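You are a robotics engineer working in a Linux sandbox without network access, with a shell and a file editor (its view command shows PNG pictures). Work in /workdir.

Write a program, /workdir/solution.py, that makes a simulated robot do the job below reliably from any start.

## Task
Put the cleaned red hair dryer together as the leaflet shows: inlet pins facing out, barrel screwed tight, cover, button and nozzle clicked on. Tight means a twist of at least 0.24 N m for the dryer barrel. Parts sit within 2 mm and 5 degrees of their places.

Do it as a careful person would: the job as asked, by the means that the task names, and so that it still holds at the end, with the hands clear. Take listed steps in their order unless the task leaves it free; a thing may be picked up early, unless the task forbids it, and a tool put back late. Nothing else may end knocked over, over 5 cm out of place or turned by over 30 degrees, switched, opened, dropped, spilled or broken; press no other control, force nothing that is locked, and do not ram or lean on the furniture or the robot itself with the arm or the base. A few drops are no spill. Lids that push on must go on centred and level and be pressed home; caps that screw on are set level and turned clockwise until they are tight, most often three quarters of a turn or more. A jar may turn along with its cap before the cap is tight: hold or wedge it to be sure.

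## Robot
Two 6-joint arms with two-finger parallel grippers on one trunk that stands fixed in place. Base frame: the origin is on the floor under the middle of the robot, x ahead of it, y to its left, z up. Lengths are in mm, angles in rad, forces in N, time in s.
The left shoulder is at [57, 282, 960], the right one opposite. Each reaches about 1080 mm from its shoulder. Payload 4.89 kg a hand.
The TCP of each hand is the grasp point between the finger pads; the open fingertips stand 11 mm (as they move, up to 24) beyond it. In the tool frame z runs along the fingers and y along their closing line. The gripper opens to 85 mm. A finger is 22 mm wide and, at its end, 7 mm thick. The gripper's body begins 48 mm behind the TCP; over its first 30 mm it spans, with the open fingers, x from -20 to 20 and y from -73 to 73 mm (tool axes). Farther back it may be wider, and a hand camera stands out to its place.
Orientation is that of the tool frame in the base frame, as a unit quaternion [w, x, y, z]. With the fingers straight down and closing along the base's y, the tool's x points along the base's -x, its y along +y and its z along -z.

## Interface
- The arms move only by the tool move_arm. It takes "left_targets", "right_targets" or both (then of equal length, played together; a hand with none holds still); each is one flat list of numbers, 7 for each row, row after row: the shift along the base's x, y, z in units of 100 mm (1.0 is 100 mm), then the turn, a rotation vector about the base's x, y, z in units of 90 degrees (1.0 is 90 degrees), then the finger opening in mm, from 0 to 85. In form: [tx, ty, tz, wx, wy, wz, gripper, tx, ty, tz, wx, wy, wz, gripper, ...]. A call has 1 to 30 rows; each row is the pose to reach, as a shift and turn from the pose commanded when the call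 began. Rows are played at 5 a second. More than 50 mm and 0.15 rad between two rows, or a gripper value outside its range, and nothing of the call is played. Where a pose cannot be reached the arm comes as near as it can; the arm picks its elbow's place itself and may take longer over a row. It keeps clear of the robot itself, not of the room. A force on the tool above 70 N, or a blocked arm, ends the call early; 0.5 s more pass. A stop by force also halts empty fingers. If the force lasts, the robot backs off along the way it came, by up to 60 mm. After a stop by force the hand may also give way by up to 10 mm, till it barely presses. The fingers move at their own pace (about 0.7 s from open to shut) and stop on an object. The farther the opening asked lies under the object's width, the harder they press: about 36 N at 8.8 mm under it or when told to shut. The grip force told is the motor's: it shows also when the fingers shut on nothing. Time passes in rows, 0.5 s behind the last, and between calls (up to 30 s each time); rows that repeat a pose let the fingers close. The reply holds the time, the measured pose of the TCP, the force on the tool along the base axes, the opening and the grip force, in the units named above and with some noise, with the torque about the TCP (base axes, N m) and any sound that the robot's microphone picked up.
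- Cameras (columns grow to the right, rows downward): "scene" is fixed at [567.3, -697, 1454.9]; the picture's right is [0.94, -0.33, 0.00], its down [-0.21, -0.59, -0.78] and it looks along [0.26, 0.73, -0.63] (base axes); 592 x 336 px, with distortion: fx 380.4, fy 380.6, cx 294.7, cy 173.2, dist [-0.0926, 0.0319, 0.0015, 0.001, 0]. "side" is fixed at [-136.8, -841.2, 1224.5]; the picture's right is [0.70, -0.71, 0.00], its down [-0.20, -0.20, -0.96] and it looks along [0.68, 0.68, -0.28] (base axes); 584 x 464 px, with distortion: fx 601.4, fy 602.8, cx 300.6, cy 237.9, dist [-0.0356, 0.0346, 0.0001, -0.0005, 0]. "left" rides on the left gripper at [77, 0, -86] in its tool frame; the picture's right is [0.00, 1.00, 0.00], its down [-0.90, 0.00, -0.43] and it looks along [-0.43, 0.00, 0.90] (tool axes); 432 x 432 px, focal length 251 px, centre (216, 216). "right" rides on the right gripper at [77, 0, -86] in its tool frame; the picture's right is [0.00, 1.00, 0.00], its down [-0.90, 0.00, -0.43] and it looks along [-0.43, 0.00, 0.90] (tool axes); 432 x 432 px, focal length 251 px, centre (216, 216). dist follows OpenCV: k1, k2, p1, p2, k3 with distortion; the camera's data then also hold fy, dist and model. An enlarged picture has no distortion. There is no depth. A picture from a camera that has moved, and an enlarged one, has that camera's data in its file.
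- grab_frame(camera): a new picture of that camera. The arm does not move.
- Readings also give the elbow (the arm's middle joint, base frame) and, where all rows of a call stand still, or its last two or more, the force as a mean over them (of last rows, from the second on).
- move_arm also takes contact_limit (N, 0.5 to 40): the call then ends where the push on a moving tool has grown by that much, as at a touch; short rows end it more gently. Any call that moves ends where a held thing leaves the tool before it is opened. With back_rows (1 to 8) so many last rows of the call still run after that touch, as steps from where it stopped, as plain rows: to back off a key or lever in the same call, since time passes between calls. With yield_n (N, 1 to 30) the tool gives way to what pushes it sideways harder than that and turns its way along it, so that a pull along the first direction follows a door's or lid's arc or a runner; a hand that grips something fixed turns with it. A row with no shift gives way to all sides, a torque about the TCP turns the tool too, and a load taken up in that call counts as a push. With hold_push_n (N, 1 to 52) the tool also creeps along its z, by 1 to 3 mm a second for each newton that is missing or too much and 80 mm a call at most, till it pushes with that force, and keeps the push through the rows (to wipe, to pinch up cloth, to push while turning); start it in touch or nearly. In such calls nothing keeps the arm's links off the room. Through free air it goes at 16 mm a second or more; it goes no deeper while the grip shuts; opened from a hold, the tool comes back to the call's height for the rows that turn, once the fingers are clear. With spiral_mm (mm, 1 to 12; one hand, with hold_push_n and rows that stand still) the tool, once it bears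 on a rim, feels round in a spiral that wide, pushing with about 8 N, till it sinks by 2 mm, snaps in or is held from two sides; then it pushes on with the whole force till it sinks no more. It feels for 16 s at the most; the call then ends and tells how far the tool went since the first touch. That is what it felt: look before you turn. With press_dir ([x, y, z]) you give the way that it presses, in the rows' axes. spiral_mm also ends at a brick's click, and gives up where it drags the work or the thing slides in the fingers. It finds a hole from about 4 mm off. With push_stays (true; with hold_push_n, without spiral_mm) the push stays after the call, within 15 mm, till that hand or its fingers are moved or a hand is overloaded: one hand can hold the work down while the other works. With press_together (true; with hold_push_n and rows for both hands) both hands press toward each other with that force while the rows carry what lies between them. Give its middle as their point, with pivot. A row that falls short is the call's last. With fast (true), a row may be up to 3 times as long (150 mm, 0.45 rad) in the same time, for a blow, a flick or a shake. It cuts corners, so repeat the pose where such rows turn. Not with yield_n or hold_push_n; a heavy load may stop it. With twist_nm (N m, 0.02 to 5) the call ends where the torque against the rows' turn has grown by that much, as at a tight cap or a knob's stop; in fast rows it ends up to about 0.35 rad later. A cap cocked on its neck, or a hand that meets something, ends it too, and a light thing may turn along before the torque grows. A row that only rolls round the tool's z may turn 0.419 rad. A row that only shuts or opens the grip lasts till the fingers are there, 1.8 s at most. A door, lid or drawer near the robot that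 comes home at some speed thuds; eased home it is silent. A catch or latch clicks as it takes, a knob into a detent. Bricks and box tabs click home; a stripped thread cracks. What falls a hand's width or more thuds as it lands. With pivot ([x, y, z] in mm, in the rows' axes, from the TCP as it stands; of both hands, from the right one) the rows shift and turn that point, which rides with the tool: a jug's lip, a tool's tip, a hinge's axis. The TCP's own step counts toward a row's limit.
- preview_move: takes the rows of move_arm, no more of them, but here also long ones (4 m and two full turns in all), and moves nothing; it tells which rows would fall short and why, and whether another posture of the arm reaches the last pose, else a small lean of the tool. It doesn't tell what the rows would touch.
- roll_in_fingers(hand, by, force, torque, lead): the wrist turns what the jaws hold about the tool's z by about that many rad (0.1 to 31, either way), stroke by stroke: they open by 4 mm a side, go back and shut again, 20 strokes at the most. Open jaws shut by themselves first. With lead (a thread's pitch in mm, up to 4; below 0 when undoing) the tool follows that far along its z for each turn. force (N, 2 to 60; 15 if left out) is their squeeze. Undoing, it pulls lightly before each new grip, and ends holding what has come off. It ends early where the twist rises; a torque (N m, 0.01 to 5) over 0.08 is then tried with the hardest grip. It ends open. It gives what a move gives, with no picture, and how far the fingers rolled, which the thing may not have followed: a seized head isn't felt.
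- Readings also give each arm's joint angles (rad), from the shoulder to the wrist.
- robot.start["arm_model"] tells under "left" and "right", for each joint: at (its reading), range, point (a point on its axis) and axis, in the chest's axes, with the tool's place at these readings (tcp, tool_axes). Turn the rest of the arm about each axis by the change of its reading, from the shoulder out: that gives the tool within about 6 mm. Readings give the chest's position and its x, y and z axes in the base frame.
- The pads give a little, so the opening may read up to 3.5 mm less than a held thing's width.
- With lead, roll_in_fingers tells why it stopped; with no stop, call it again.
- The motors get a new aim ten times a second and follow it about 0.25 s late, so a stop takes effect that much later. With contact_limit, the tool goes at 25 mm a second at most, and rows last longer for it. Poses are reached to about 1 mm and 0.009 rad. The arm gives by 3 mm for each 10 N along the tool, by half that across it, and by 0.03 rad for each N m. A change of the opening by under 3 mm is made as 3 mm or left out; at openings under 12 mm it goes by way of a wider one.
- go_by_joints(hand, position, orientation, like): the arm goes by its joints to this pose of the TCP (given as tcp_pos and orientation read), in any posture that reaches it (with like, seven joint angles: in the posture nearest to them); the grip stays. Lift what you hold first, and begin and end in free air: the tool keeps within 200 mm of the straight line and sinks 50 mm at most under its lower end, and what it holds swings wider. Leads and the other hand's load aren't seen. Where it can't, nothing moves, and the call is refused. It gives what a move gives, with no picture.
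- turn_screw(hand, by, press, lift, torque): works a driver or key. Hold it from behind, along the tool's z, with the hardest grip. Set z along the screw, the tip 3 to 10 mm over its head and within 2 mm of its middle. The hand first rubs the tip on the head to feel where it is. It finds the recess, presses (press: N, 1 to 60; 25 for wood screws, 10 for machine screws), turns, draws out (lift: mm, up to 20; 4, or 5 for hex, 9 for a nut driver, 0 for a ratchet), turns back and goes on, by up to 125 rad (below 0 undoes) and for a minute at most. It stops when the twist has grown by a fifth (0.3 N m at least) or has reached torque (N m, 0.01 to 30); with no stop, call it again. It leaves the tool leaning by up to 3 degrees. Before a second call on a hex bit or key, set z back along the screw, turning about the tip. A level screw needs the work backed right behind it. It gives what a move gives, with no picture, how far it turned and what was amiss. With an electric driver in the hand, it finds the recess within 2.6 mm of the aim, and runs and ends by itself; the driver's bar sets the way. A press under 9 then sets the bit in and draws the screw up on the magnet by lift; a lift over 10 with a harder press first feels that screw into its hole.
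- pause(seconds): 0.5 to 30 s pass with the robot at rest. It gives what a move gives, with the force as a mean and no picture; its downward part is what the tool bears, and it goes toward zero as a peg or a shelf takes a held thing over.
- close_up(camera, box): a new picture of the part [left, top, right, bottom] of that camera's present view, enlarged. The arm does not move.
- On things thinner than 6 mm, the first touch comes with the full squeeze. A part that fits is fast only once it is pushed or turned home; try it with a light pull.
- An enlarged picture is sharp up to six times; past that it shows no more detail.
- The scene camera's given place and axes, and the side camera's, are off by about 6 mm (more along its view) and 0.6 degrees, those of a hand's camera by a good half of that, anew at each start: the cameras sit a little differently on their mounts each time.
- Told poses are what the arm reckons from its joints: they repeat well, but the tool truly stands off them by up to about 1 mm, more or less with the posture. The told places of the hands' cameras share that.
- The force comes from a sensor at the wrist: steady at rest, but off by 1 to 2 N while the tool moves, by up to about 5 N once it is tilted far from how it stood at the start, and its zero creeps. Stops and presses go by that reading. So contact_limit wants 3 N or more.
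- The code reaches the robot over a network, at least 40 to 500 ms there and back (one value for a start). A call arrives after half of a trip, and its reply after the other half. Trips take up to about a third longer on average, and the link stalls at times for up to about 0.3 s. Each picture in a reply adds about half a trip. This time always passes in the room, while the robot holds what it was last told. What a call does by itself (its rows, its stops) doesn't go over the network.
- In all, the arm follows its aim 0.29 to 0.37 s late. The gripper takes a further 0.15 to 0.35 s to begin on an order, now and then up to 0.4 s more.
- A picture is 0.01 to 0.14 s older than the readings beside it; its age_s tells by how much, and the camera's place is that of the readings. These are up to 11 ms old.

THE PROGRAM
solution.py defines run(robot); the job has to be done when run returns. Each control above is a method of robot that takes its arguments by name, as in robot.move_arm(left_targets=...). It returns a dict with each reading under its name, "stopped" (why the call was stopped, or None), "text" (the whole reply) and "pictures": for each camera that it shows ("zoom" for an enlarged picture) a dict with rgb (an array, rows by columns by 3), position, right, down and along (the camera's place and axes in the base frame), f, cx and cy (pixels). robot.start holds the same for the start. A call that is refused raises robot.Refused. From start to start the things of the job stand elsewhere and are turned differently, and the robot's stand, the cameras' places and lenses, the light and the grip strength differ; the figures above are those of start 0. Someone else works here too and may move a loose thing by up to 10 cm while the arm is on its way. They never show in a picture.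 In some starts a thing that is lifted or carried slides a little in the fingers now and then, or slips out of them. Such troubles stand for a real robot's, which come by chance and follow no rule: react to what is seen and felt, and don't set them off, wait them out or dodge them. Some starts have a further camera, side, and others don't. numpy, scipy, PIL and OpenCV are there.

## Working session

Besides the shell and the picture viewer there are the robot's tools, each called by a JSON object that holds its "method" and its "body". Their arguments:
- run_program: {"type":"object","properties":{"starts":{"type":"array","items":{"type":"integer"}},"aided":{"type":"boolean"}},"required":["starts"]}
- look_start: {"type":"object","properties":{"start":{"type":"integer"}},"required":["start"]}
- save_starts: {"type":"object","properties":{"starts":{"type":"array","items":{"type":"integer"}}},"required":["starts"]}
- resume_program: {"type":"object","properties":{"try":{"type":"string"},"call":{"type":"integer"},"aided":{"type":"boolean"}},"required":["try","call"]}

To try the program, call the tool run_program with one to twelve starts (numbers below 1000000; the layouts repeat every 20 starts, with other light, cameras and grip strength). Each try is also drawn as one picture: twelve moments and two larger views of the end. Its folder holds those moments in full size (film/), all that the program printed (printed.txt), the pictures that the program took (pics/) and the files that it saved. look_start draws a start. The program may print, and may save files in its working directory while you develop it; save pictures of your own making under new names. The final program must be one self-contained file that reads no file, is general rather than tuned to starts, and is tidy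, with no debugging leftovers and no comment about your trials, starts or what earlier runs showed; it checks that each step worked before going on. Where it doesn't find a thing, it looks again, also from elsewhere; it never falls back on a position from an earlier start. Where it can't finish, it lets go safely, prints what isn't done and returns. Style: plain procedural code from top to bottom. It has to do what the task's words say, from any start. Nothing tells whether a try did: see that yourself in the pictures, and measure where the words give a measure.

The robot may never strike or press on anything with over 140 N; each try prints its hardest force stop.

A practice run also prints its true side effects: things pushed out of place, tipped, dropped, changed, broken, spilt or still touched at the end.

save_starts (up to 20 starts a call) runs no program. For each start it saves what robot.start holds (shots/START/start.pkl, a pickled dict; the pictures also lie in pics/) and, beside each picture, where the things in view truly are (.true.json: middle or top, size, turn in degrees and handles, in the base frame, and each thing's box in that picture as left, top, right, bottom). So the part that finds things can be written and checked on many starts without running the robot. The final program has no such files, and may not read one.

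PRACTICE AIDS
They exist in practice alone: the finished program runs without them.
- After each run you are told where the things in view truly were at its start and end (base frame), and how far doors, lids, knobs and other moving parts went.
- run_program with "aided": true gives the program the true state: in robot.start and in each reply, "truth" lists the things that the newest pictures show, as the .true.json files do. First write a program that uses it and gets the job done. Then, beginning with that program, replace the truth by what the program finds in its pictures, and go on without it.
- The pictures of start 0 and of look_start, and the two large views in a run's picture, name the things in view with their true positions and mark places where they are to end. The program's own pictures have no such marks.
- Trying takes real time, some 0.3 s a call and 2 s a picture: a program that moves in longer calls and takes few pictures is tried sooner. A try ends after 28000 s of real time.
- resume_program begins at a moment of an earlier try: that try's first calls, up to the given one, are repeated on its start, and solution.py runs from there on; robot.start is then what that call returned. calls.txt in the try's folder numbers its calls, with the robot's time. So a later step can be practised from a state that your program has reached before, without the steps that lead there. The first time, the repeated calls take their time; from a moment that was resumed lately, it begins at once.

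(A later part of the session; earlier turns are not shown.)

View /workdir/runs/046_start368/film.png

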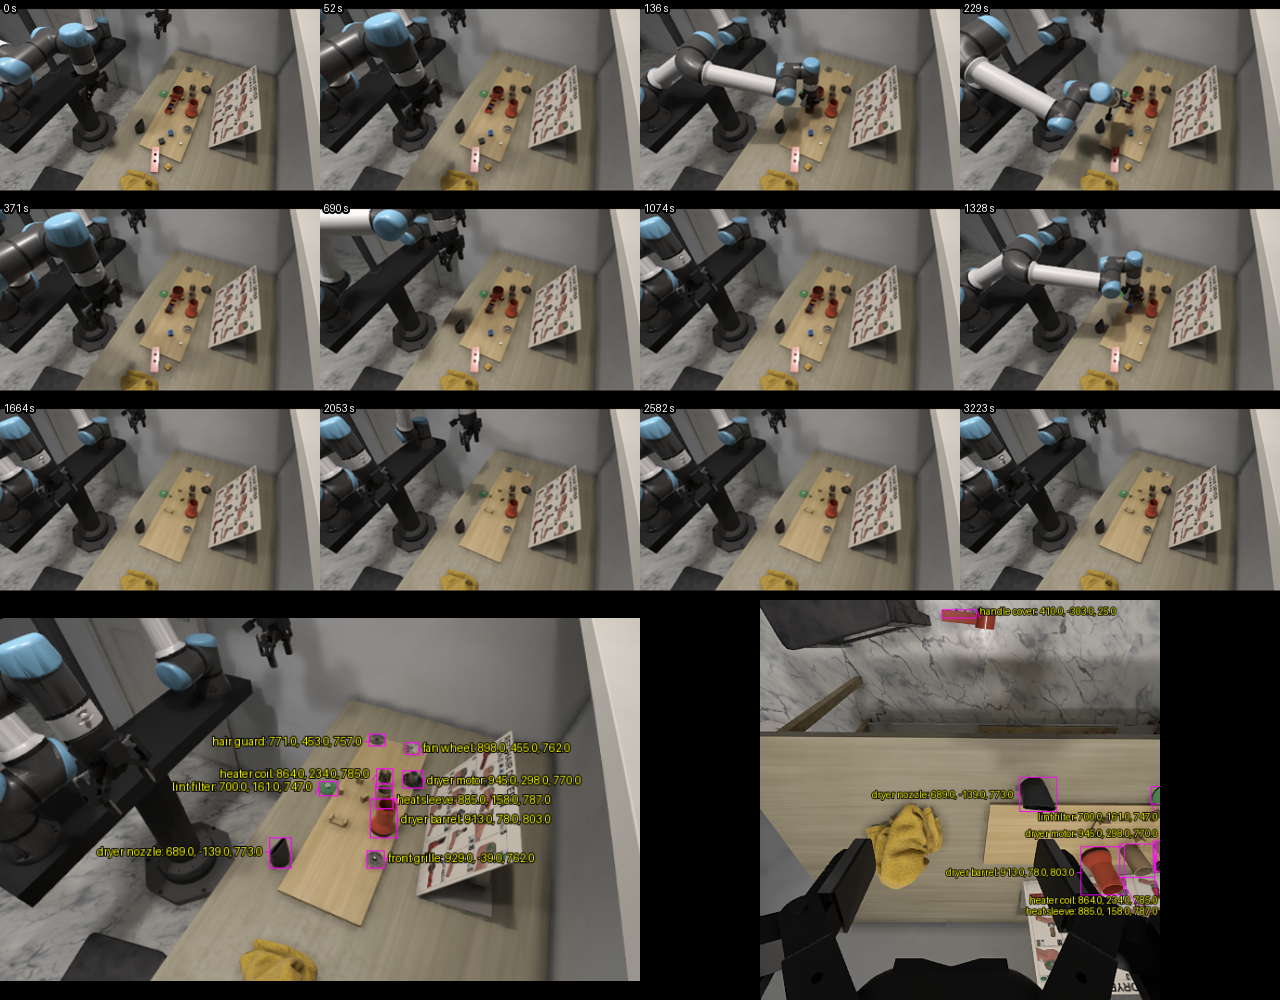

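```bash
cd /workdir && ls runs/046_start368 && ls runs/046_start368/film && ls runs/046_start368/pics | wc -l && head -5 runs/046_start368/calls.txt | cut -c1-300 && wc -l src/*.py && cat src/90_main.py
```

```text
calls.txt
film
film.png
pics
printed.txt
solution.py
00_0s.png
01_52s.png
02_136s.png
03_229s.png
04_371s.png
05_690s.png
06_1074s.png
07_1328s.png
08_1664s.png
09_2053s.png
10_2582s.png
11_3223s.png
2630
1 1.9 s move_arm
2 3.6 s move_arm
3 6.4 s move_arm
4 6.5 s close_up
5 6.6 s close_up
    89 src/00_head.py
    82 src/10_mesh.py
   194 src/20_parts.py
   142 src/30_vision.py
   112 src/40_arm.py
   164 src/50_world.py
   308 src/55_search.py
   173 src/60_motion.py
   259 src/70_plan.py
   166 src/75_look.py
   357 src/80_handle.py
   101 src/90_main.py
  2147 total


# ---------------------------------------------------------------- the job

def get_bearings(attempt):
    """Calibrates the hands' cameras, and finds the housing, the parts and what stands round them."""
    MEASURED.discard("housing")
    for name in loose_parts():
        forget(name)
    for hand in HANDS:
        travel(hand, shift(-40 * (attempt % 3)) @ over_table(250 * side(hand)), 85)
        calibrate(hand)
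    find_housing()
    ROOM["table"] = WHERE["housing"][2, 3] - BOARD_THICKNESS
    views = survey(attempt)
    map_room(views)
    find_parts(views)
    MEASURED.add("housing")


def look_round(name, attempt, troubled):
    """Surveys the table anew after a trouble, and from place after place while a part is missing."""
    stuck_at_first = troubled and attempt % 4 == 0 and left_over() == list(PARTS)
    if "housing" not in MEASURED or stuck_at_first:
        get_bearings(attempt)
    elif troubled:
        find_parts(survey(attempt))
    if any(other not in WHERE for other in PARTS):
        find_parts(survey(attempt + 1))
    if name not in WHERE or len(REFUTED[name]) > 1:  # it may have been taken for another part
        for other in set(loose_parts()) - MEASURED:
            forget(other)
        find_parts(survey(attempt + 2), name)


def neighbours_of(name, gap):
    points = skin_of(name)[::20, :2]
    return [other for other in loose_parts() if other != name
            and np.linalg.norm(points[:, None] - skin_of(other)[::20, :2], axis=2).min() < gap]


def advance(name):
    """Makes the next move toward fitting the part."""
    if name not in WHERE:
        raise Trouble(f"the {name} is not to be seen")
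    for other in neighbours_of(name, 30):
        if other not in MEASURED:
            inspect(other)
    views, way_known = inspect(name)
    if way_known and in_seat(name):
        if finish(reach_over(name), name):
            return
        if PARTS[name]["joint"] == "click":  # a pull at it could lift the whole dryer
            raise Trouble(f"the {name} does not click home")
    plan = plan_next(name, way_known)
    if plan and plan["name"] != name:
        views, _ = inspect(plan["name"])
        plan = plan_standing(plan["name"])
    if plan is None:
        return drag(name)
    take(plan, views)
    if plan["rest"] is None:
        fit_in(plan["hand"])
    else:
        stand_down(plan["hand"], plan["rest"])


def left_over():
    return [name for name in PARTS if name not in ASSEMBLED]


def assemble():
    """Works on the parts in their order, looking round anew after each trouble, till all are in or one won't go in."""
    attempts, troubled = dict.fromkeys(PARTS, 0), False
    while left_over() and attempts[left_over()[0]] < 12:
        name = left_over()[0]
        try:
            for hand in HANDS if troubled else ():
                empty_hand(hand)
            look_round(name, attempts[name], troubled)
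            troubled = False
            advance(name)
        except Trouble as trouble:
            print(trouble)
            troubled = True
        attempts[name] += 1


def run(robot):
    LINK.update(robot=robot, reading=dict(robot.start))
    for hand in HANDS:
        AIM[hand], OPENING[hand] = tool_pose(hand), 85.0
        play(hand, line(AIM[hand], parked(hand), 25))
    assemble()
    for hand in HANDS:
        try:
            empty_hand(hand)
            travel(hand, parked(hand), 85)
        except Trouble as trouble:
            print(trouble)
    print("Not done: " + ", ".join(left_over()) if left_over() else "The hair dryer is put together.")
```

```bash
cd /workdir && cat src/80_handle.py
```

```text
# ---------------------------------------------------------------- handling parts

SQUEEZE = 9.0  # how far under a part's width the fingers are told to close
TIGHT, PITCH = 0.35, 4.0  # the twist for the barrel in N m, and its thread's lead
BORE_STEP = 43.0  # how far over its seat the barrel is when the narrow part of its bore meets the sleeve's top


def gripping(hand):
    return reading(hand, "width") > OPENING[hand] + 3


def check_grip(hand):
    if hand in HELD and not gripping(hand):
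        raise Trouble(f"the {HELD[hand][0]} has slipped out of the fingers")


def feel_way(hand, goal, step=3.0, limit=4.0):
    """Goes toward the goal till the hand meets something; gives how far short of the goal it stopped."""
    way = unit(goal[:3, 3] - AIM[hand][:3, 3])
    play(hand, line(AIM[hand], goal, step), contact_limit=limit)
    check_grip(hand)
    return float((goal[:3, 3] - tool_pose(hand)[:3, 3]) @ way)


def move_straight(hand, goal, step=8.0):
    follow(hand, line(AIM[hand], goal, step))


def withdraw(hand, distance=45.0):
    """Draws the hand back along its fingers."""
    play(hand, line(AIM[hand], tool_pose(hand) @ shift(z=-distance), 8))


def take(plan, views):
    """Goes over the part, looks once more, grips it and lifts it."""
    name, hand, grasp = plan["name"], plan["hand"], plan["grasp"]
    model, others = MODELS[name], screens_of(name, WHERE[name])
    FAILED.append(WHERE[name] @ plan["approach"])
    travel(hand, WHERE[name] @ plan["approach"] @ shift(z=-40), plan["opening"])
    view = picture_of(hand, skin_of(name))
    pose = fit(model, WHERE[name], views + [view] * 3, others, (1.2, 0.7, 0.4), (0.02,) * 3 + (100, 100, 0.5))
    edges = apply(pose, model["points"][outline(model, pose, view["eye"][:3, 3])])
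    if screened(view, edges, others).mean() < 0.6 and agreement(model, pose, [view], others, 0.7) < 0.2:
        raise Trouble(f"the {name} is no longer under the fingers")
    WHERE[name] = pose
    move_straight(hand, pose @ plan["approach"] @ shift(z=-36))
    if feel_way(hand, pose @ plan["approach"], 4) > 3:
        raise Trouble(f"the fingers met something on their way to the {name}")
    set_fingers(hand, grasp["width"] - SQUEEZE)
    if abs(reading(hand, "width") - grasp["width"] + 0.5) > 3.5:
        set_fingers(hand, plan["opening"])
        raise Trouble(f"the fingers did not close on the {name}")
    held = inv(tool_pose(hand)) @ pose @ plan["approach"] @ inv(grasp["pose"])
    HELD[hand] = name, shift(y=(inv(grasp["pose"]) - held)[1, 3]) @ held
    forget(name)
    FAILED.pop()
    LINK["heard"].clear()
    move_straight(hand, raised(hand, AIM[hand], AIM[hand][2, 3] + 22), 6)


def measure_held(hand):
    """Measures how the part sits in the fingers, where it may have swung or slid."""
    check_grip(hand)
    name, pose = HELD[hand]
    model, tool = MODELS[name], tool_pose(hand)
    view = seen_in(tool, picture_of(hand, skin_of(name, tool @ pose), 12))
    best, sure = pose, 0.25
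    for k, (slide, swing) in enumerate([(0, 0), *product((0, 3, 8), (0, 8, -8, 16, -16, 26, -26))]):
        start = shift(z=slide) @ about((tip_length(OPENING[hand]) - 8) * Z, turn(Y, swing)) @ pose
        found = fit(model, start, [view], (), (3, 2) * (k > 0) + (1.1, 0.6, 0.4, 0.3), (0.3, 0.3, 0.3, 3, 1.5, 1))
        score = agreement(model, found, [view]) * (0.94 - angle(found[:3, 2], pose[:3, 2]) / 220 if k else 1)
        sure, best = max((sure, best), (score, found), key=lambda option: option[0])
        if sure > 0.62:
            break
    HELD[hand] = name, best


def measure_base(hand, base, least=0.2):
    """Measures, past the held part, just where an assembled one stands; gives whether that shows well enough."""
    (name, held), model = HELD[hand], MODELS[base]
    others = screens_of(base, WHERE[base]) + [(MODELS[name], tool_pose(hand) @ held)]
    view = picture_of(hand, skin_of(base))
    best, sure = None, least
    for k, step in enumerate([np.zeros(3), *circle(2.5, 0, n=6)]):  # the two arms differ by a few mm
        found = fit(model, shift(*step) @ WHERE[base], [view], others, (1.5, 0.8, 0.4), (0.5, 0.5, 30, 1e6, 1e6, 1))
        score = agreement(model, found, [view], others) * (0.86 if k else 1)
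        if score > sure:
            best, sure = levelled(found), score
        if sure > 0.56:
            break
    if best is not None and base == "housing":
        move_assembly(best @ inv(WHERE[base]))
    elif best is not None:
        WHERE[base] = best
    return best is not None


def let_go(hand, extra=10.0):
    name, pose = HELD.pop(hand)
    WHERE[name] = tool_pose(hand) @ pose
    set_fingers(hand, float(reading(hand, "width")) + extra)


def stand_down(hand, rest):
    """Sets what the hand holds down on a free spot, turned as rest says."""
    measure_held(hand)
    (name, held), width = HELD[hand], float(reading(hand, "width"))
    pose = choose_spot(hand, name, held, width, rest, free_spots(hand, []), relief(), -0.7)
    if pose is None:
        raise Trouble(f"there is no free spot for the {name}")
    FAILED.append(shift(z=14) @ pose @ inv(held))
    travel(hand, FAILED[-1])
    measure_held(hand)
    if feel_way(hand, shift(z=-3) @ pose @ inv(HELD[hand][1]), 2) > 10:
        raise Trouble(f"something is in the way of the {name}")
    FAILED.pop()
    let_go(hand, 14)
    withdraw(hand)


def press(hand, force, rows=10, **options):
    play(hand, [AIM[hand]] * rows, hold_push_n=force, press_dir=[0, 0, -1], **options)


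def drag(name):
    """Slides a part that the fingers can't get round to a better place, by pressing lightly on its top."""
    plan = plan_dragging(name)
    if plan is None:
        raise Trouble(f"the fingers have no way to take the {name}")
    hand, start, end = plan
    FAILED.append(end)
    travel(hand, shift(z=30) @ start, 0)
    if feel_way(hand, shift(z=-7) @ start) < 1:
        raise Trouble(f"the {name} is no longer under the fingers")
    way = shift(*end[:3, 3] - start[:3, 3])
    play(hand, line(AIM[hand], way @ AIM[hand], 4), hold_push_n=7, press_dir=[0, 0, -1])
    move_straight(hand, shift(z=30) @ tool_pose(hand))
    WHERE[name] = way @ WHERE[name]
    MEASURED.discard(name)


def height_over(hand, seat):
    return (tool_pose(hand) @ HELD[hand][1])[2, 3] - seat[2, 3]


def lower_barrel(hand, seat):
    """Lowers the barrel over the loose sleeve onto its thread; gives whether it got there.

    It feels lightly for the way in, and is twisted to and fro where it sticks, since a hard push would wedge the
    sleeve in its bore.
    """
    snug = PARTS["dryer barrel"]["snug"]
    on_sleeve = placed(seat, (*WHERE["heat sleeve"][:2, 3], seat[2, 3] + BORE_STEP))
    for k, step in enumerate([np.zeros(3), np.zeros(3), *circle(0.7, 0, n=5)[[0, 2, 4, 1, 3]]]):
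        tool = shift(*step) @ on_sleeve @ turn(Z, 7 * (k % 3)) @ inv(HELD[hand][1])
        feel_way(hand, shift(z=2) @ tool)
        if feel_way(hand, shift(z=-6) @ tool, 0.8) < 2:
            break
        measure_held(hand)
    else:
        press(hand, 8, 3, spiral_mm=2)
    for _ in range(4):
        feel_way(hand, shift(z=snug - 3) @ seat @ inv(HELD[hand][1]))
        if height_over(hand, seat) > snug + 1.5:
            twists = [about(AIM[hand][:3, 3], turn(Z, 20 * np.sin(k * np.pi / 8))) for k in range(1, 17)]
            play(hand, [twist @ AIM[hand] for twist in twists], hold_push_n=6, press_dir=[0, 0, -1])
        if height_over(hand, seat) < snug + 1.5:
            return True
        measure_held(hand)
        move_straight(hand, shift(z=height_over(hand, seat) + 1.5) @ seat @ inv(HELD[hand][1]))
    return False


def lower_in(hand, seat):
    """Lowers the held part into its seat by feel; gives whether it got as deep as the fingers can take it."""
    name = HELD[hand][0]
    joint, snug, drop = (PARTS[name][key] for key in ("joint", "snug", "drop"))
    guided = guided_height(name)

    def lowered_to(level):
        return shift(z=level - height_over(hand, seat)) @ tool_pose(hand)

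    feel_way(hand, shift(z=drop - 3) @ seat @ inv(HELD[hand][1]))
    if height_over(hand, seat) > snug + 1.5:
        measure_held(hand)
    if height_over(hand, seat) > snug + 1.5:
        feel_way(hand, lowered_to(drop - 3), 3, 12)
    if height_over(hand, seat) > guided:
        press(hand, 15, 3, spiral_mm=2.5)
        check_grip(hand)
    if height_over(hand, seat) > guided:
        return False
    if joint == "push" and height_over(hand, seat) > drop + 1:
        feel_way(hand, lowered_to(drop), 2, 30)
    if joint == "click":
        feel_way(hand, lowered_to(-13), 2, 40)
    return True


def touch_top(hand, name, force=0.0):
    """Touches the top of a part in its seat, first pressing on it with the force; gives how far it stands too high."""
    point, opening = PARTS[name]["top"]
    down = about(AIM[hand][:3, 3], align(AIM[hand][:3, 2], -Z)) @ AIM[hand]
    home = placed(down, apply(seat_poses(name)[0], point) + tip_length(opening) * Z)
    over = shift(z=max(0.0, skin_of(name)[:, 2].max() - apply(seat_poses(name)[0], point)[2]) + 6) @ home
    move_straight(hand, shift(z=max(0.0, over[2, 3] - tool_pose(hand)[2, 3])) @ tool_pose(hand))
    follow(hand, line(AIM[hand], over, 8) + [over] * 3, opening)
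    if feel_way(hand, shift(z=-5) @ home, 2) > 1 and force:
        press(hand, force)
        move_straight(hand, shift(z=4) @ tool_pose(hand), 4)
        feel_way(hand, shift(z=-5) @ home, 2)
    excess = tool_pose(hand)[2, 3] - home[2, 3]
    WHERE[name] = placed(levelled(WHERE[name]), seat_poses(name)[0][:3, 3] + excess * Z)
    if 0 < opening < 15:  # so that the fingers don't take along what stands between them
        set_fingers(hand, 18)
    move_straight(hand, over)
    return excess


def turn_barrel(hand, name, sense):
    """Turns the barrel stroke by stroke, on (1) or off (-1); gives whether the twist has risen to tight."""
    place = PARTS[name]["pinches"][0]
    down = about(AIM[hand][:3, 3], align(AIM[hand][:3, 2], -Z)) @ AIM[hand]
    tool = placed(down, (*seat_poses(name)[0][:2, 3], WHERE[name][2, 3] + place["anchor"][2] + 12))
    set_fingers(hand, place["width"] + 12)
    move_straight(hand, tool)
    for _ in range(3):
        reply = act("roll_in_fingers", hand=hand, by=8 * sense, force=30, torque=TIGHT + (sense < 0),
                    lead=PITCH * sense)
        if reply["stopped"]:
            break
    AIM[hand] = tool_pose(hand)
    set_fingers(hand, place["width"] + 12)
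    move_straight(hand, tool)
    return "torque asked" in str(reply["stopped"])


def has_clicked():
    return any("snap" in sound or "click" in sound for sound in LINK["heard"])


def make_fast(hand, name):
    """Finishes the joint of a part that was just let go in its seat; gives whether it now sits right."""
    joint = PARTS[name]["joint"]
    if joint == "screw":
        if turn_barrel(hand, name, 1) and abs(touch_top(hand, name)) < 1.8:
            return True
        turn_barrel(hand, name, -1)
        return False
    for force in dict(loose=(0, 15), push=(25, 45), click=(0, 30, 45, 52))[joint]:
        excess = touch_top(hand, name, force)
        if not -3 < excess < guided_height(name) + 1:
            return False
        if excess < 1.4 and (joint != "click" or has_clicked()):
            return True
    return excess < (3 if joint == "click" and has_clicked() else 1.8)


def pins_face_out(name):
    pose = WHERE[name]
    view = close_view(name, [], sign_normal(name, pose))
    pose = fit(MODELS[name], pose, [view], screens_of(name, pose), (1.2, 0.7, 0.4), (0.5, 0.5, 30, 1e6, 1e6, 3))
    contrast = sign_strength(name, pose, [view]) or 0.0
    return contrast > PARTS[name]["sign"][2] and angle(sign_normal(name, pose), WHERE["housing"][:3, 0]) < 10


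def finish(hand, name):
    """Makes fast a part that stands in its seat under the hand, and checks it; gives whether it is in."""
    if not make_fast(hand, name) or (name == "cord inlet" and not pins_face_out(name)):
        return False
    WHERE[name] = placed(WHERE[name], seat_poses(name)[0][:3, 3])
    ASSEMBLED.append(name)
    return True


def reach_over(name):
    """Brings an empty hand over a part that stands in its seat; gives that hand."""
    grasp = next(g for g in grasps(name) if g["fitting"])
    for hand in HANDS:
        choice = choose_seat(hand, name, inv(grasp["pose"]), grasp["width"], 30, relief([name, *ASSEMBLED]))
        if choice:
            height = max(30, rise_over_seat(name)) + 15
            travel(hand, shift(z=height) @ seat_poses(name)[choice[1]] @ grasp["pose"], grasp["width"] + 10)
            return hand
    raise Trouble(f"no hand gets over the {name}")


def hover_pose(hand, over, aside):
    """A pose near the given one from which the camera sees the seat past the held part, with a clear way back."""
    maps, width = relief(), float(reading(hand, "width"))
    for back, up in product((aside, 15, 0), (0, 15, 30)):
        above = shift(z=up) @ over
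        way = line(above, above @ shift(x=-back), 10)
        if all(clearance(hand, pose, width, maps, HELD[hand], 6) >= 4 for pose in way):
            return way[-1]
    raise Trouble(f"the {hand} hand has no room over the seat of the {HELD[hand][0]}")


def fit_in(hand):
    """Carries the held part over its seat, measures both, lowers it in, makes it fast and checks it."""
    name, width = HELD[hand][0], float(reading(hand, "width"))
    rise = rise_over_seat(name)
    choice = choose_seat(hand, name, HELD[hand][1], width, rise, relief(ASSEMBLED))
    if choice is None:
        raise Trouble(f"the {hand} arm does not get the {name} to its seat")

    def goal(height):
        return shift(z=height) @ seat_poses(name)[choice[1]] @ inv(HELD[hand][1])

    for attempt in range(3):
        travel(hand, hover_pose(hand, goal(rise + 20), 40 - 5 * attempt))
        measure_held(hand)
        if angle(goal(0)[:3, 2], -Z) > 14 or not posture(hand, goal(rise + 4)):
            raise Trouble(f"the {name} has swung in the fingers")
        if not measure_base(hand, PARTS[name]["base"]):
            if attempt < 2:
                continue
            MEASURED.discard("housing")
            raise Trouble(f"the seat of the {name} is not where it was")
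        if name == "dryer barrel" and not measure_base(hand, "heat sleeve", 0.45):
            ASSEMBLED.remove("heat sleeve")
            forget("heat sleeve")
            raise Trouble("the heat sleeve is no longer in its place")
        over = goal(max(rise + 12, AIM[hand][2, 3] - goal(0)[2, 3]))
        follow(hand, line(AIM[hand], over, 15) + line(over, goal(rise + 4), 6))
        if (lower_barrel if name == "dryer barrel" else lower_in)(hand, seat_poses(name)[choice[1]]):
            break
        move_straight(hand, shift(z=goal(rise + 15)[2, 3] - AIM[hand][2, 3]) @ AIM[hand])
    else:
        raise Trouble(f"the {name} does not go into its seat")
    play(hand, [shift(z=0.3) @ tool_pose(hand)] * 2)
    let_go(hand, 8)
    if not finish(hand, name):
        raise Trouble(f"the {name} does not sit right")


def empty_hand(hand):
    """Sets down whatever the hand still holds, as gently as it can be done, and lifts the hand into free air."""
    if hand in HELD and gripping(hand):
        play(hand, line(AIM[hand], raised(hand, AIM[hand], AIM[hand][2, 3] + 30), 8))
        as_held = align((tool_pose(hand) @ HELD[hand][1])[2, :3], Z)
        for rest in (np.eye(4), as_held):
            try:
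                return stand_down(hand, rest)
            except Trouble as trouble:
                print(trouble)
        if gripping(hand):
            play(hand, line(AIM[hand], placed(AIM[hand], (*AIM[hand][:2, 3], ROOM["table"])), 10), contact_limit=5)
            let_go(hand)
    if hand in HELD:
        name, held = HELD.pop(hand)
        FALLEN[name] = middle_of(name, tool_pose(hand) @ held)
    if AIM[hand][2, 3] < ROOM["table"] + 200:
        withdraw(hand, 35)
        play(hand, line(AIM[hand], raised(hand, AIM[hand], ROOM["table"] + 200), 15))
```

```bash
cd /workdir && cat src/75_look.py src/50_world.py
```

```text
# ---------------------------------------------------------------- finding the housing and the parts

SEARCH_ORDER = ("dryer barrel", "handle cover", "lint filter", "fan switch", "heat switch", "dryer nozzle",
                "dryer motor", "heater coil", "heat sleeve", "hair guard", "front grille", "fan wheel", "cord inlet",
                "cool button")
MEASURED = set()  # the things whose poses come from close pictures
REFUTED = {name: [] for name in PARTS}  # places where a part seemed to be from afar, but not from close by
FALLEN = {}  # for a part that has slipped out of the fingers and has not been measured since: where that happened


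def close_view(name, rays, facing=None):
    """A picture of a thing from another side than the rays so far; its ray is added to them."""
    points = skin_of(name)
    hands = HANDS if middle_of(name)[1] > 0 else HANDS[::-1]
    for hand in hands:
        found = viewpoint(hand, points, rays, [name], facing)
        if found:
            travel(hand, found[0], 85)
            rays.append(found[1])
            return picture_of(hand, points, 22)
    raise Trouble(f"no camera gets a view of the {name}")


def move_assembly(change):
    for name in ASSEMBLED:
        WHERE[name] = change @ WHERE[name]


def measure_housing():
    """Measures the housing from two sides, by its cover once that is on; gives whether it is about where noted."""
    name = "handle cover" if "handle cover" in ASSEMBLED else "housing"
    model, noted, rays = MODELS[name], seat_poses(name)[0] if name in PARTS else WHERE[name], []
    views = [close_view(name, rays) for _ in range(2)]
    others = screens_of(name, noted)
    poses = [levelled(fit(model, noted @ turn(Z, yaw), views, others, stiff=LEVEL)) for yaw in range(-30, 31, 5)]
    scores = [agreement(model, pose, views, others) for pose in poses]
    if max(scores) < max(0.35, sorted(scores)[3] + 0.07):  # the round body matches at any heading, the handle at one
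        return False
    move_assembly(poses[np.argmax(scores)] @ inv(noted))
    return True


def find_housing():
    """Searches for the housing from above, unless it still stands where it was noted, and measures it."""
    if "housing" in WHERE and measure_housing():
        return
    for hand, y in (("left", 100), ("left", 250), ("right", -50), ("right", -200)):
        score, pose = search("housing", [overview(hand, over_table(y))])[0]
        if score > 0.2:
            move_assembly(levelled(pose) @ inv(WHERE.setdefault("housing", levelled(pose))))
            if measure_housing():
                return
    raise Trouble("the housing is not seen")


def survey(attempt):
    """Pictures of the whole work area from above; each attempt takes them from other places."""
    aside = shift(*((0, 0), (-60, -60), (35, -30))[attempt % 3])
    rows = [("left", y) for y in (-20, 140, 300)] + [("right", y) for y in (-180, -340, -500)]
    return [overview(hand, aside @ over_table(WHERE["housing"][1, 3] + y)) for hand, y in rows]


def find_parts(views, first=None):
    """Checks the loose parts' noted places in the pictures, and searches for all parts that are not there."""
    for name in loose_parts():
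        for view in views:
            evidence(view, in_place([name]))
        pose = fit(MODELS[name], WHERE[name], views, screens_of(name, WHERE[name]), (1.2, 0.8), (3,) * 6)
        if rated(name, pose, views) < 0.3 and not in_seat(name):
            forget(name)
    for name in sorted(SEARCH_ORDER, key=lambda part: part != first):
        if name not in WHERE:
            score, pose = search(name, views, avoid=REFUTED[name])[0]
            if score < (0.42 if name in FALLEN else 0.22):
                rival, perch = search(name, views, FALLEN.get(name), 150, REFUTED[name], 20, perched=True)[0]
                if rival - 0.08 > score:
                    score, pose = rival - 0.08, perch
            if score > 0.22:
                WHERE[name] = pose


def forget(name):
    WHERE.pop(name, None)
    MEASURED.discard(name)


def best_pose(name, views):
    """The pose near the noted one that goes best with close pictures, and how well it does."""
    model, others = MODELS[name], screens_of(name, WHERE[name])
    found = [pose for _, pose in search(name, views, middle_of(name), 55, tries=6)[:3]]

    def best_fit(starts, widths):
        poses = [fit(model, start, views, others, widths) for start in starts if start is not None]
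        return max(poses, key=lambda pose: rated(name, pose, views, widths[-1]))

    pose = best_fit([WHERE[name], *found], (3, 1.6, 0.8, 0.5))
    for _ in range(3):
        before, pose = pose, best_fit([pose @ alike for alike in PARTS[name]["alike"]], (1.0, 0.6, 0.4))
        if np.abs(apply(pose, model["corners"]) - apply(before, model["corners"])).max() < 1:
            break
    if angle(pose[:3, 2], Z) < 10:
        level = about(middle_of(name, pose), align(pose[:3, 2], Z)) @ pose
        level = fit(model, level, views, others, (1, 0.6, 0.4), LEVEL)
        if agreement(model, level, views, others) > 0.95 * agreement(model, pose, views, others):
            pose = levelled(level)
    return pose, agreement(model, pose, views, others)


def sign_normal(name, pose):
    return pose[:3, :3] @ PARTS[name]["sign"][0]["normals"][0, 0]


def sign_strength(name, pose, views):
    """The contrast across the rim of the part's sign where this pose has it; None if no picture looks at that face."""
    sign, normal, heights = PARTS[name]["sign"][0], sign_normal(name, pose), height_map([name])
    points, across = apply(pose, sign["points"]), np.cross(sign["tangents"] @ pose[:3, :3].T, normal)
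    contrasts = []
    for view in views:
        eye = view["eye"][:3, 3]
        ray = eye - points[0]
        if unit(ray) @ normal > 0.4 and in_sight(eye, points, heights) > 0.9 and not screened(view, points).any():
            blur = 0.25 * view["f"] / np.linalg.norm(ray)
            grey = np.log(cv2.GaussianBlur(view["rgb"].mean(2, np.float32), (0, 0), blur) + 8)
            profile = sample(grey, pixels(view, np.array([points + d * across for d in (-1.8, -0.6, 0.6, 1.8)])))
            contrasts.append(float(np.mean(np.abs(np.dot((0.5, -1.5, 1.5, -0.5), profile)))))  # a step, not a slope
    return max(contrasts, default=None)


def right_way_round(name, pose, views):
    """The pose that has the part's sign on the right face; and, if that is still open, the side to look from next."""
    poses = [pose @ way for way in PARTS[name]["sign"][1]]
    shown = [sign_strength(name, way, views) for way in poses]
    strongest, likeliest = max(((s or 0.0, way) for s, way in zip(shown, poses)), key=lambda option: option[0])
    unseen = sorted((way for s, way in zip(shown, poses) if s is None), key=lambda way: -sign_normal(name, way)[2])
    if strongest > PARTS[name]["sign"][2] or not unseen:
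        return likeliest, None
    facing = sign_normal(name, unseen[0])
    return unseen[0], (facing if facing[2] > -0.6 else None)


def inspect(name):
    """Measures a loose part from two sides or more; gives the pictures, and whether its way round is known."""
    rays, facing = [], None
    views = [close_view(name, rays)]
    while len(views) < 5:
        views.append(close_view(name, rays, facing))
        pose, sure = best_pose(name, views)
        others = [(MODELS[other], WHERE[other]) for other in loose_parts() if other in MEASURED - {name}]
        if sure < (0.25 if len(views) == 2 else 0.38) or plausibility(name, pose, others, np.inf) < 0.6:
            if name not in MEASURED:
                REFUTED[name] = REFUTED[name][-1:] + [middle_of(name)]
            forget(name)
            raise Trouble(f"the {name} is not where it was")
        if PARTS[name]["sign"]:
            pose, facing = right_way_round(name, pose, views)
        if name == "cord inlet" and pose[2, 2] < -0.1:  # its top and its bottom are the same
            pose = pose @ about(13 * Z, turn(X, 180))
        WHERE[name] = pose
        if facing is None and (sure > 0.48 or len(views) > 2):
            break
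    MEASURED.add(name)
    REFUTED[name] = []
    FALLEN.pop(name, None)
    return views, facing is None

# ---------------------------------------------------------------- what stands where, and ways that keep clear of it

WHERE = {}  # the poses of the board, the housing and each part that has been found and is not in a hand
ASSEMBLED = ["housing"]
HELD = {}  # for a hand that holds a part: its name, and its pose in the tool's frame
CELL, GRID_ORIGIN, GRID_SIZE = 2.0, np.array([150.0, -900.0]), (600, 900)
ROOM = dict(table=740.0, fixed=np.full(GRID_SIZE, 860.0, np.float32))  # heights of all but the dryer's parts
MARGINS = (2, 4, 7, 12, 20)
TO_WALL, TO_TABLE_EDGE = 210.0, 140.0  # the room that is used beyond the board's left end, and in front of it


def loose_parts():
    return [name for name in WHERE if name in PARTS and name not in ASSEMBLED]


def skin_of(name, pose=None):
    return apply(WHERE[name] if pose is None else pose, MODELS[name]["skin"])


def middle_of(name, pose=None):
    corners = MODELS[name]["corners"]
    return apply(WHERE[name] if pose is None else pose, (corners.min(0) + corners.max(0)) / 2)


def cells(points):
    index = ((points[..., :2] - GRID_ORIGIN) / CELL).astype(int)
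    return np.clip(index[..., 0], 0, GRID_SIZE[0] - 1), np.clip(index[..., 1], 0, GRID_SIZE[1] - 1)


def grid_points():
    i, j = np.indices(GRID_SIZE)
    return np.stack([GRID_ORIGIN[0] + (i + 0.5) * CELL, GRID_ORIGIN[1] + (j + 0.5) * CELL, np.zeros(GRID_SIZE)], -1)


def disc(radius):
    n = int(round(radius / CELL))
    return cv2.getStructuringElement(cv2.MORPH_ELLIPSE, (2 * n + 1, 2 * n + 1))


def board_distance(points):
    """How far the points lie beyond the board's ends and its long sides; negative on the board."""
    return np.abs(apply(inv(WHERE["board"]), points)[..., :2] - BOARD_MIDDLE) - BOARD_HALF


def ground(points, grown=0.0):
    """The height of the board or the table under the points."""
    return ROOM["table"] + BOARD_THICKNESS * (board_distance(points).max(-1) < grown)


def settled(model, pose, grown=0.0):
    """The pose raised or lowered till the model rests on the board or the table."""
    points = apply(pose, np.concatenate([model["corners"], model["skin"][::6]]))
    return shift(z=np.max(ground(points, grown) - points[:, 2])) @ pose


def off_ground(model, pose):
    """How far the model floats, or is sunk if below 0, allowing for doubt about where the board ends."""
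    low, high = (settled(model, pose, grown)[2, 3] for grown in (-4, 4))
    return pose[2, 3] - np.clip(pose[2, 3], low, high)


def over_housing(points, grown=5.0):
    x, y, _ = apply(inv(WHERE["housing"]), points).T
    return (np.hypot(x, y) < 37 + grown) | ((0 < x) & (x < 164 + grown) & (np.abs(y) < 18 + grown))


def height_map(without=()):
    """The height of everything but the named parts, for each cell of the table."""
    heights = ROOM["fixed"].copy()
    for name, pose in WHERE.items():
        if name not in without:
            points = apply(pose, np.concatenate([MODELS[name]["skin"], MODELS[name]["points"]]))
            np.maximum.at(heights, cells(points), points[:, 2].astype(np.float32))
    return cv2.morphologyEx(heights, cv2.MORPH_CLOSE, np.ones((3, 3)))


def relief(without=()):
    """The height map, widened by each margin and by the arm's radius."""
    heights = height_map(without)
    maps = {margin: cv2.dilate(heights, disc(margin)) for margin in MARGINS}
    passing = cv2.dilate(maps[20], disc(34))
    return {"passing arm": passing, "arm": cv2.dilate(passing, disc(12)) + 6, **maps}


def over_loose_parts(maps):
    """The height maps filled up to the tallest loose part, since that may have been moved anywhere."""
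    top = max([skin_of(name)[:, 2].max() for name in loose_parts()], default=0.0)
    return {key: np.maximum(heights, np.float32(top - 8)) for key, heights in maps.items()}


def margin_of(points, maps):
    """The widest margin that all the points keep, sideways, from things as high as they are; 0 if none."""
    at = cells(points)
    return next((m for m in MARGINS[::-1] if np.all(points[:, 2] > maps[m][at])), 0)


def clearance(hand, tool, opening, maps, load=None, height=0.0):
    """The margin that the hand and its load keep in this pose; 0 if they would touch, or the arm can't get there."""
    arm = posture(hand, tool)
    if arm is None or np.any(arm["joints"][:, 2] - ARM_RADII < maps["arm"][cells(arm["joints"])]):
        return 0
    cloud, keep = gripper_cloud(round(opening))
    points = apply(tool, cloud) - np.outer(keep + height, Z)
    if load is not None:
        points = np.concatenate([points, apply(tool @ load[1], MODELS[load[0]]["skin"][::8]) + (2.5 - height) * Z])
    return margin_of(points, maps)


def leaning(tool):
    """Splits an orientation into a lean of the fingers from straight down, and a heading before that."""
    lean = align(-Z, tool[:3, 2])
    return rotvec_between(np.eye(4), lean), heading(-(inv(lean) @ tool)[:3, 0])


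def sweep(hand, start, end, step=28.0, angle_step=7.0):
    """Poses from start to end along a straight line, rolling the way round that the wrist allows."""
    (lean0, yaw0), (lean1, yaw1) = leaning(start), leaning(end)
    yaws = []
    for pose, yaw in ((start, yaw0), (end, yaw1)):
        middle = heading(pose[:3, 3] - shoulder(hand)) + 10 * side(hand)
        arm = posture(hand, pose)
        near = middle + arm["roll"] if arm else middle
        yaws.append(near + (yaw - near + 180) % 360 - 180)
    way = end[:3, 3] - start[:3, 3]
    amount = np.hypot(yaws[1] - yaws[0], np.degrees(np.linalg.norm(lean1 - lean0)))
    amount = max(amount, np.degrees(np.linalg.norm(rotvec_between(start, end))))
    count = int(max(np.linalg.norm(way) / step, amount * 1.15 / angle_step)) + 1
    return [placed(spin(lean0 + s * (lean1 - lean0)) @ turn(Z, yaws[0] + s * (yaws[1] - yaws[0])) @ DOWN,
                   start[:3, 3] + s * way) for s in np.arange(1, count + 1) / count]


def raised(hand, tool, height):
    """The pose with its TCP lifted to that height, drawn in toward the shoulder if the arm's reach needs it."""
    inward = unit((shoulder(hand) - tool[:3, 3]) * (1, 1, 0))
    lifted = shift(z=max(0.0, height - tool[2, 3])) @ tool
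    options = [shift(*inward * d) @ lifted for d in range(0, 160, 6)]
    return next((pose for pose in options if posture(hand, pose)), lifted)


def find_way(hand, start, goal, openings, maps, load=None):
    """Poses that go up, across as low as keeps well clear, and down to the goal; or None.

    The fingers have the first of the openings on the way up, and the second on the way down. An empty hand stays
    over all loose parts; a load is carried low, where a fall does little harm.
    """
    maps = dict(maps, arm=maps["passing arm"])
    high, lowest = maps if load else over_loose_parts(maps), min(start[2, 3], goal[2, 3])
    best, best_margin = None, 0
    for height in [lowest] + [h for h in ROOM["table"] + np.arange(50, 400, 12 if load else 20) if h > lowest]:
        up, over = raised(hand, start, height), raised(hand, goal, height)
        across = sweep(hand, up, over, 18 if load else 28)
        if any(clearance(hand, pose, opening, high, load, 16) < 12
               for pose, opening in product(across[::-1] + [up], {*openings, sum(openings) / 2})):
            continue
        margins = [max(1, clearance(hand, pose, openings[0], maps, load)) for pose in sweep(hand, start, up, 12)[1:]]
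        margins += [clearance(hand, pose, openings[1], maps, load) for pose in sweep(hand, over, goal, 12)[:-1]]
        if min(margins + [4]) > best_margin:
            rise = [] if np.allclose(start, up) else sweep(hand, start, up, 20)
            descent = [] if np.allclose(goal, over) else sweep(hand, over, goal, 12)
            best, best_margin = (rise, across, descent), min(margins + [4])
        if best_margin == 4:
            break
    return best
```

```bash
cd /workdir && ls runs/046_start368/pics | head -20; awk '$2>1300 && $2<1680' runs/046_start368/calls.txt | awk '{printf "%s:%s:%s ", $1,$2,substr($4,1,5)} END {print ""}'; cat dev/log.py; cat dev/mont.py
```

```text
000_left.json
000_left.png
000_right.json
000_right.png
000_scene.json
000_scene.png
000_side.json
000_side.png
005_zoom.json
005_zoom.png
006_zoom.json
006_zoom.png
007_zoom.json
007_zoom.png
011_zoom.json
011_zoom.png
012_zoom.json
012_zoom.png
013_zoom.json
013_zoom.png
803:1302.2:move_ 804:1305.0:move_ 805:1305.1:close 806:1306.0:move_ 807:1308.5:move_ 808:1310.8:move_ 809:1312.3:move_ 810:1316.3:move_ 811:1317.2:move_ 812:1317.3:close 813:1317.4:close 814:1319.9:move_ 815:1322.4:move_ 816:1323.5:move_ 817:1325.2:move_ 818:1326.7:move_ 819:1328.2:move_ 820:1331.2:move_ 821:1332.5:move_ 822:1334.2:move_ 823:1337.7:move_ 824:1337.8:close 825:1342.7:move_ 826:1342.8:close 827:1345.7:move_ 828:1345.7:close 829:1351.5:move_ 830:1351.5:close 831:1358.2:move_ 832:1362.3:move_ 833:1362.4:close 834:1363.3:move_ 835:1365.8:move_ 836:1367.9:move_ 837:1369.4:move_ 838:1375.7:move_ 839:1377.0:move_ 840:1377.1:close 841:1377.2:close 842:1379.1:move_ 843:1381.8:move_ 844:1382.9:move_ 845:1384.6:move_ 846:1386.1:move_ 847:1387.5:move_ 848:1390.6:move_ 849:1391.9:move_ 850:1393.7:move_ 851:1397.4:move_ 852:1397.5:close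 853:1402.4:move_ 854:1402.5:close 855:1412.1:move_ 856:1413.2:move_ 857:1417.7:move_ 858:1417.8:close 859:1418.8:move_ 860:1421.5:move_ 861:1424.0:move_ 862:1425.4:move_ 863:1431.9:move_ 864:1433.1:move_ 865:1433.2:close 866:1434.1:close 867:1436.7:move_ 868:1439.4:move_ 869:1441.7:move_ 870:1442.8:move_ 871:1444.4:move_ 872:1445.9:move_ 873:1448.2:move_ 874:1450.7:move_ 875:1451.8:move_ 876:1453.6:move_ 877:1456.3:move_ 878:1456.4:close 879:1461.3:move_ 880:1461.4:close 881:1464.9:move_ 882:1468.4:move_ 883:1468.5:close 884:1469.4:move_ 885:1472.1:move_ 886:1474.0:move_ 887:1475.5:move_ 888:1480.6:move_ 889:1481.8:move_ 890:1481.9:close 891:1482.4:close 892:1484.2:move_ 893:1485.9:move_ 894:1488.2:move_ 895:1489.3:move_ 896:1491.0:move_ 897:1492.0:move_ 898:1493.5:move_ 899:1494.8:move_ 900:1495.7:move_ 901:1497.5:move_ 902:1499.1:move_ 903:1503.7:move_ 904:1507.6:move_ 905:1507.7:close 906:1507.8:close 907:1507.9:close 908:1508.0:close 909:1510.9:move_ 910:1511.0:close 911:1511.1:close 912:1511.2:close 913:1511.3:close 914:1513.3:move_ 915:1513.4:close 916:1513.5:close 917:1513.6:close 918:1513.7:close 919:1516.2:move_ 920:1520.0:move_ 921:1520.1:close 922:1520.2:close 923:1520.3:close 924:1520.4:close 925:1523.4:move_ 926:1523.4:close 927:1523.5:close 928:1523.6:close 929:1523.7:close 930:1525.8:move_ 931:1525.9:close 932:1526.0:close 933:1526.1:close 934:1526.2:close 935:1558.5:move_ 936:1561.9:move_ 937:1562.0:close 938:1562.1:close 939:1562.2:close 940:1562.3:close 941:1564.4:move_ 942:1564.4:close 943:1564.5:close 944:1564.6:close 945:1564.7:close 946:1566.8:move_ 947:1566.9:close 948:1567.0:close 949:1567.1:close 950:1567.2:close 951:1570.5:move_ 952:1574.2:move_ 953:1574.3:close 954:1574.4:close 955:1574.5:close 956:1574.6:close 957:1576.6:move_ 958:1576.7:close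 959:1576.8:close 960:1576.9:close 961:1577.0:close 962:1579.0:move_ 963:1579.1:close 964:1579.2:close 965:1579.3:close 966:1579.4:close 967:1612.3:move_ 968:1616.2:move_ 969:1616.2:close 970:1616.3:close 971:1616.5:close 972:1616.5:close 973:1618.8:move_ 974:1618.9:close 975:1619.0:close 976:1619.1:close 977:1619.2:close 978:1622.1:move_ 979:1622.2:close 980:1622.3:close 981:1622.4:close 982:1622.5:close 983:1625.6:move_ 984:1630.0:move_ 985:1630.1:close 986:1630.2:close 987:1630.3:close 988:1630.6:close 989:1633.0:move_ 990:1633.0:close 991:1633.1:close 992:1633.2:close 993:1633.3:close 994:1636.3:move_ 995:1636.3:close 996:1636.5:close 997:1636.6:close 998:1636.7:close 999:1663.9:move_ 1000:1667.8:move_ 1001:1667.8:close 1002:1673.0:move_ 1003:1673.0:close 1004:1676.3:move_ 1005:1676.3:close 

# ---- dev logging
import pickle, sys, time, traceback
np.set_printoptions(precision=2,suppress=True,linewidth=170)
CALLS=[0]; VIEWS=[]; DEPTH=[0]
def fmt(p): return f"{p[:3,3].round(1)} z{p[:3,2]} y{heading(p[:3,0]):.1f}"
def say(*a): print(f"{CALLS[0]:3d} {float(LINK['reading'].get('t',0)):5.0f}"+' '*DEPTH[0],*a)
_act=act
def act(control,**a):
    r=_act(control,**a); CALLS[0]+=1
    if r.get('stopped') and 'force on the tool changed' not in r['stopped'] or r.get('heard'): say('  !',control,(r.get('stopped') or '')[:110],'heard',r.get('heard'))
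    if control=='roll_in_fingers': say('  roll',r.get('fingers rolled'),r.get('strokes'))
    if a.get('hold_push_n')==6: say('  twist')
    if 'spiral_mm' in a: say('  spiral',' | '.join(r['text'].split('chest axes')[1].split('\n')[1:])[:200])
    return r
_photograph=photograph
def photograph(hand,box):
    v=_photograph(hand,box); v['tool'],v['width'],v['hand'],v['call']=tool_pose(hand),float(reading(hand,'width')),hand,CALLS[0]
    VIEWS.append(v); del VIEWS[:-6]
    RECORD.append(dict({k:v[k] for k in ('eye','f','centre','tool','width','hand','call','tint')},WHERE=dict(WHERE),HELD=dict(HELD),ASSEMBLED=list(ASSEMBLED),table=ROOM['table']))
    return v
RECORD=[]
def snap(tag,items,view):
    im=np.clip(255*(view['rgb']/255)**0.75,0,255).astype(np.uint8).copy()
    for model,pose in items:
        i=outline(model,pose,view['eye'][:3,3]); P=apply(pose,model['points'][i]); P=P[~screened(view,P)]
        for u,v in pixels(view,P): cv2.circle(im,(int(u*4-2),int(v*4-2)),4,(0,255,255),-1,cv2.LINE_AA,2)
    cv2.imwrite(f'o{view["call"]:03d}_{tag.replace(" ","_")}.jpg',im[...,::-1])
STATE=('FALLEN','TINT','WHERE','HELD','AIM','OPENING','EYE','ROOM','ASSEMBLED','MEASURED','REFUTED','FAILED')
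def checkpoint():
    import gzip; pickle.dump({k:globals()[k] for k in STATE},gzip.open(f'ck{CALLS[0]}.pkl.gz','wb',1))
def restore(robot,path,call):
    import gzip; LINK.update(robot=robot,reading=dict(robot.start)); CALLS[0]=call
    for k,v in pickle.load(gzip.open(path,'rb')).items():
        globals()[k].clear(); (globals()[k].extend if isinstance(v,list) else globals()[k].update)(v)
    MEASURED.add('housing')
def hook(fn,before=None,after=None):
    inner=globals()[fn]
    def outer(*a,**k):
        if before: before(*a,**k)
        DEPTH[0]+=1
        try: r=inner(*a,**k)
        finally: DEPTH[0]-=1
        if after: after(r,*a,**k)
        return r
    globals()[fn]=outer
LAST={}
def _adv(name): say('==',name); checkpoint()
hook('advance',_adv)
hook('find_housing',after=lambda r: say('housing',fmt(WHERE['housing'])))
hook('calibrate',after=lambda r,h: say('calibrated',h,(inv(CAMERA)@EYE[h])[:3,3]))
hook('search',after=lambda r,name,views,around=None,*a,**k: (around is None or k.get('perched')) and say('search',name,None if r[0][1] is None else fmt(r[0][1]),round(r[0][0],2),'perched'*k.get('perched',0)))
def _best(r,name,views):
    say('pose',name,fmt(r[0]),round(r[1],2))
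    for v in views[-2:]: snap('look '+name,[(MODELS[name],r[0])],v)
hook('best_pose',after=_best)
hook('sign_strength',after=lambda r,name,pose,views: r is not None and say('sign',sign_normal(name,pose),round(r,3)))
def _take(plan,views):
    g=plan['grasp']; t=WHERE[plan['name']]@plan['approach']
    say('take',plan['name'],plan['hand'],'w',g['width'],'open',plan['opening'],'tool',fmt(t),'rest',None if plan['rest'] is None else round(angle(plan['rest'][:3,2],Z)),'cost',round(plan['cost'],1))
hook('take',_take)
hook('agreement',after=lambda r,model,pose,views,*a,**k: LAST.update(agree=r,model=model,pose=pose) or (sys._getframe(2).f_code.co_name in ('take',) and (say(sys._getframe(2).f_code.co_name,'sees',fmt(pose),round(r,2)),snap('pre',[(model,pose)],views[0]))))
def _base(r,hand,base,least=0.2):
    v=VIEWS[-1]; others=screens_of(base,WHERE[base])+[(MODELS[HELD[hand][0]],tool_pose(hand)@HELD[hand][1])]
    say('measure_base sees',base,fmt(WHERE[base]),r,round(_agree(MODELS[base],WHERE[base],[v],others),2)); snap('pre',[(MODELS[base],WHERE[base])],v)
hook('measure_base',after=_base)
def _held(r,hand):
    n,p=HELD[hand]; v=VIEWS[-1]; d=p[:3,3]-LAST['held'][:3,3]
    say('held',fmt(p),'moved',d.round(1),round(angle(p[:3,2],LAST['held'][:3,2]),1),'sure',round(_agree(MODELS[n],v['tool']@p,[v]),2),'w',reading(hand,'width')); snap('held '+n,[(MODELS[n],v['tool']@p)],v)
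_agree=agreement
hook('measure_held',lambda hand: LAST.update(held=HELD[hand][1]),_held)
def _feel(r,hand,goal,step=3.,limit=4.):
    at=(inv(WHERE['housing'])@tool_pose(hand)@HELD[hand][1])[:3,3] if hand in HELD else ''
    say('feel',limit,'short',round(r,1),at,'F',reading(hand,'ft_force'))
hook('feel_way',after=_feel)
hook('touch_top',after=lambda r,hand,name,force=0: say('touch',force,'excess',round(r,2)))
hook('plan_dragging',after=lambda r,name: say('drag',name,r and (r[0],fmt(r[1]),(r[2]-r[1])[:3,3])))
hook('stand_down',lambda hand,rest: say('stand down'))
hook('survey',lambda attempt: say('survey',attempt))
hook('empty_hand',lambda hand: (hand in HELD or AIM[hand][2,3]<940) and say('empty',hand,hand in HELD,reading(hand,'width')))
_run=run
def run(robot):
    sys.stdout=open('log.txt','w',1)
    try:
        if 'RESUME' in globals():
            restore(robot,*RESUME)
            if 'UNTIL' in globals():
                lo=left_over; globals()['left_over']=lambda: [] if UNTIL in ASSEMBLED else lo()
            globals().get('EXPERIMENT',assemble)()
            for hand in HANDS: empty_hand(hand); travel(hand,parked(hand),85)
        else: _run(robot)
    except Exception: traceback.print_exc(file=sys.stdout)
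    finally:
        say('END',time.process_time()); pickle.dump(RECORD,open('record.pkl','wb')); sys.stdout.close(); sys.stdout=sys.__stdout__
        print(''.join(l[:110].rstrip()+'\n' for l in open('log.txt') if not l[:3].strip().isdigit())[-1200:])
import sys,glob
from PIL import Image, ImageDraw
def mont(files,out,cols=3,size=None,label=True):
    ims=[Image.open(f).convert('RGB') for f in files]
    if size: ims=[im.resize((size,int(size*im.height/im.width)),Image.LANCZOS) for im in ims]
    w=max(i.width for i in ims); h=max(i.height for i in ims)
    rows=(len(ims)+cols-1)//cols
    W=Image.new('RGB',(w*cols,h*rows))
    for k,(im,f) in enumerate(zip(ims,files)):
        if label: ImageDraw.Draw(im).text((2,2),f.split('/')[-1][:-4],fill=(255,255,0))
        W.paste(im,((k%cols)*w,(k//cols)*h))
    W.save(out)
if __name__=='__main__':
    cols=int(sys.argv[1]); size=int(sys.argv[2]) or None
    mont(sys.argv[3:],'/workdir/pics/m.png',cols,size)
```

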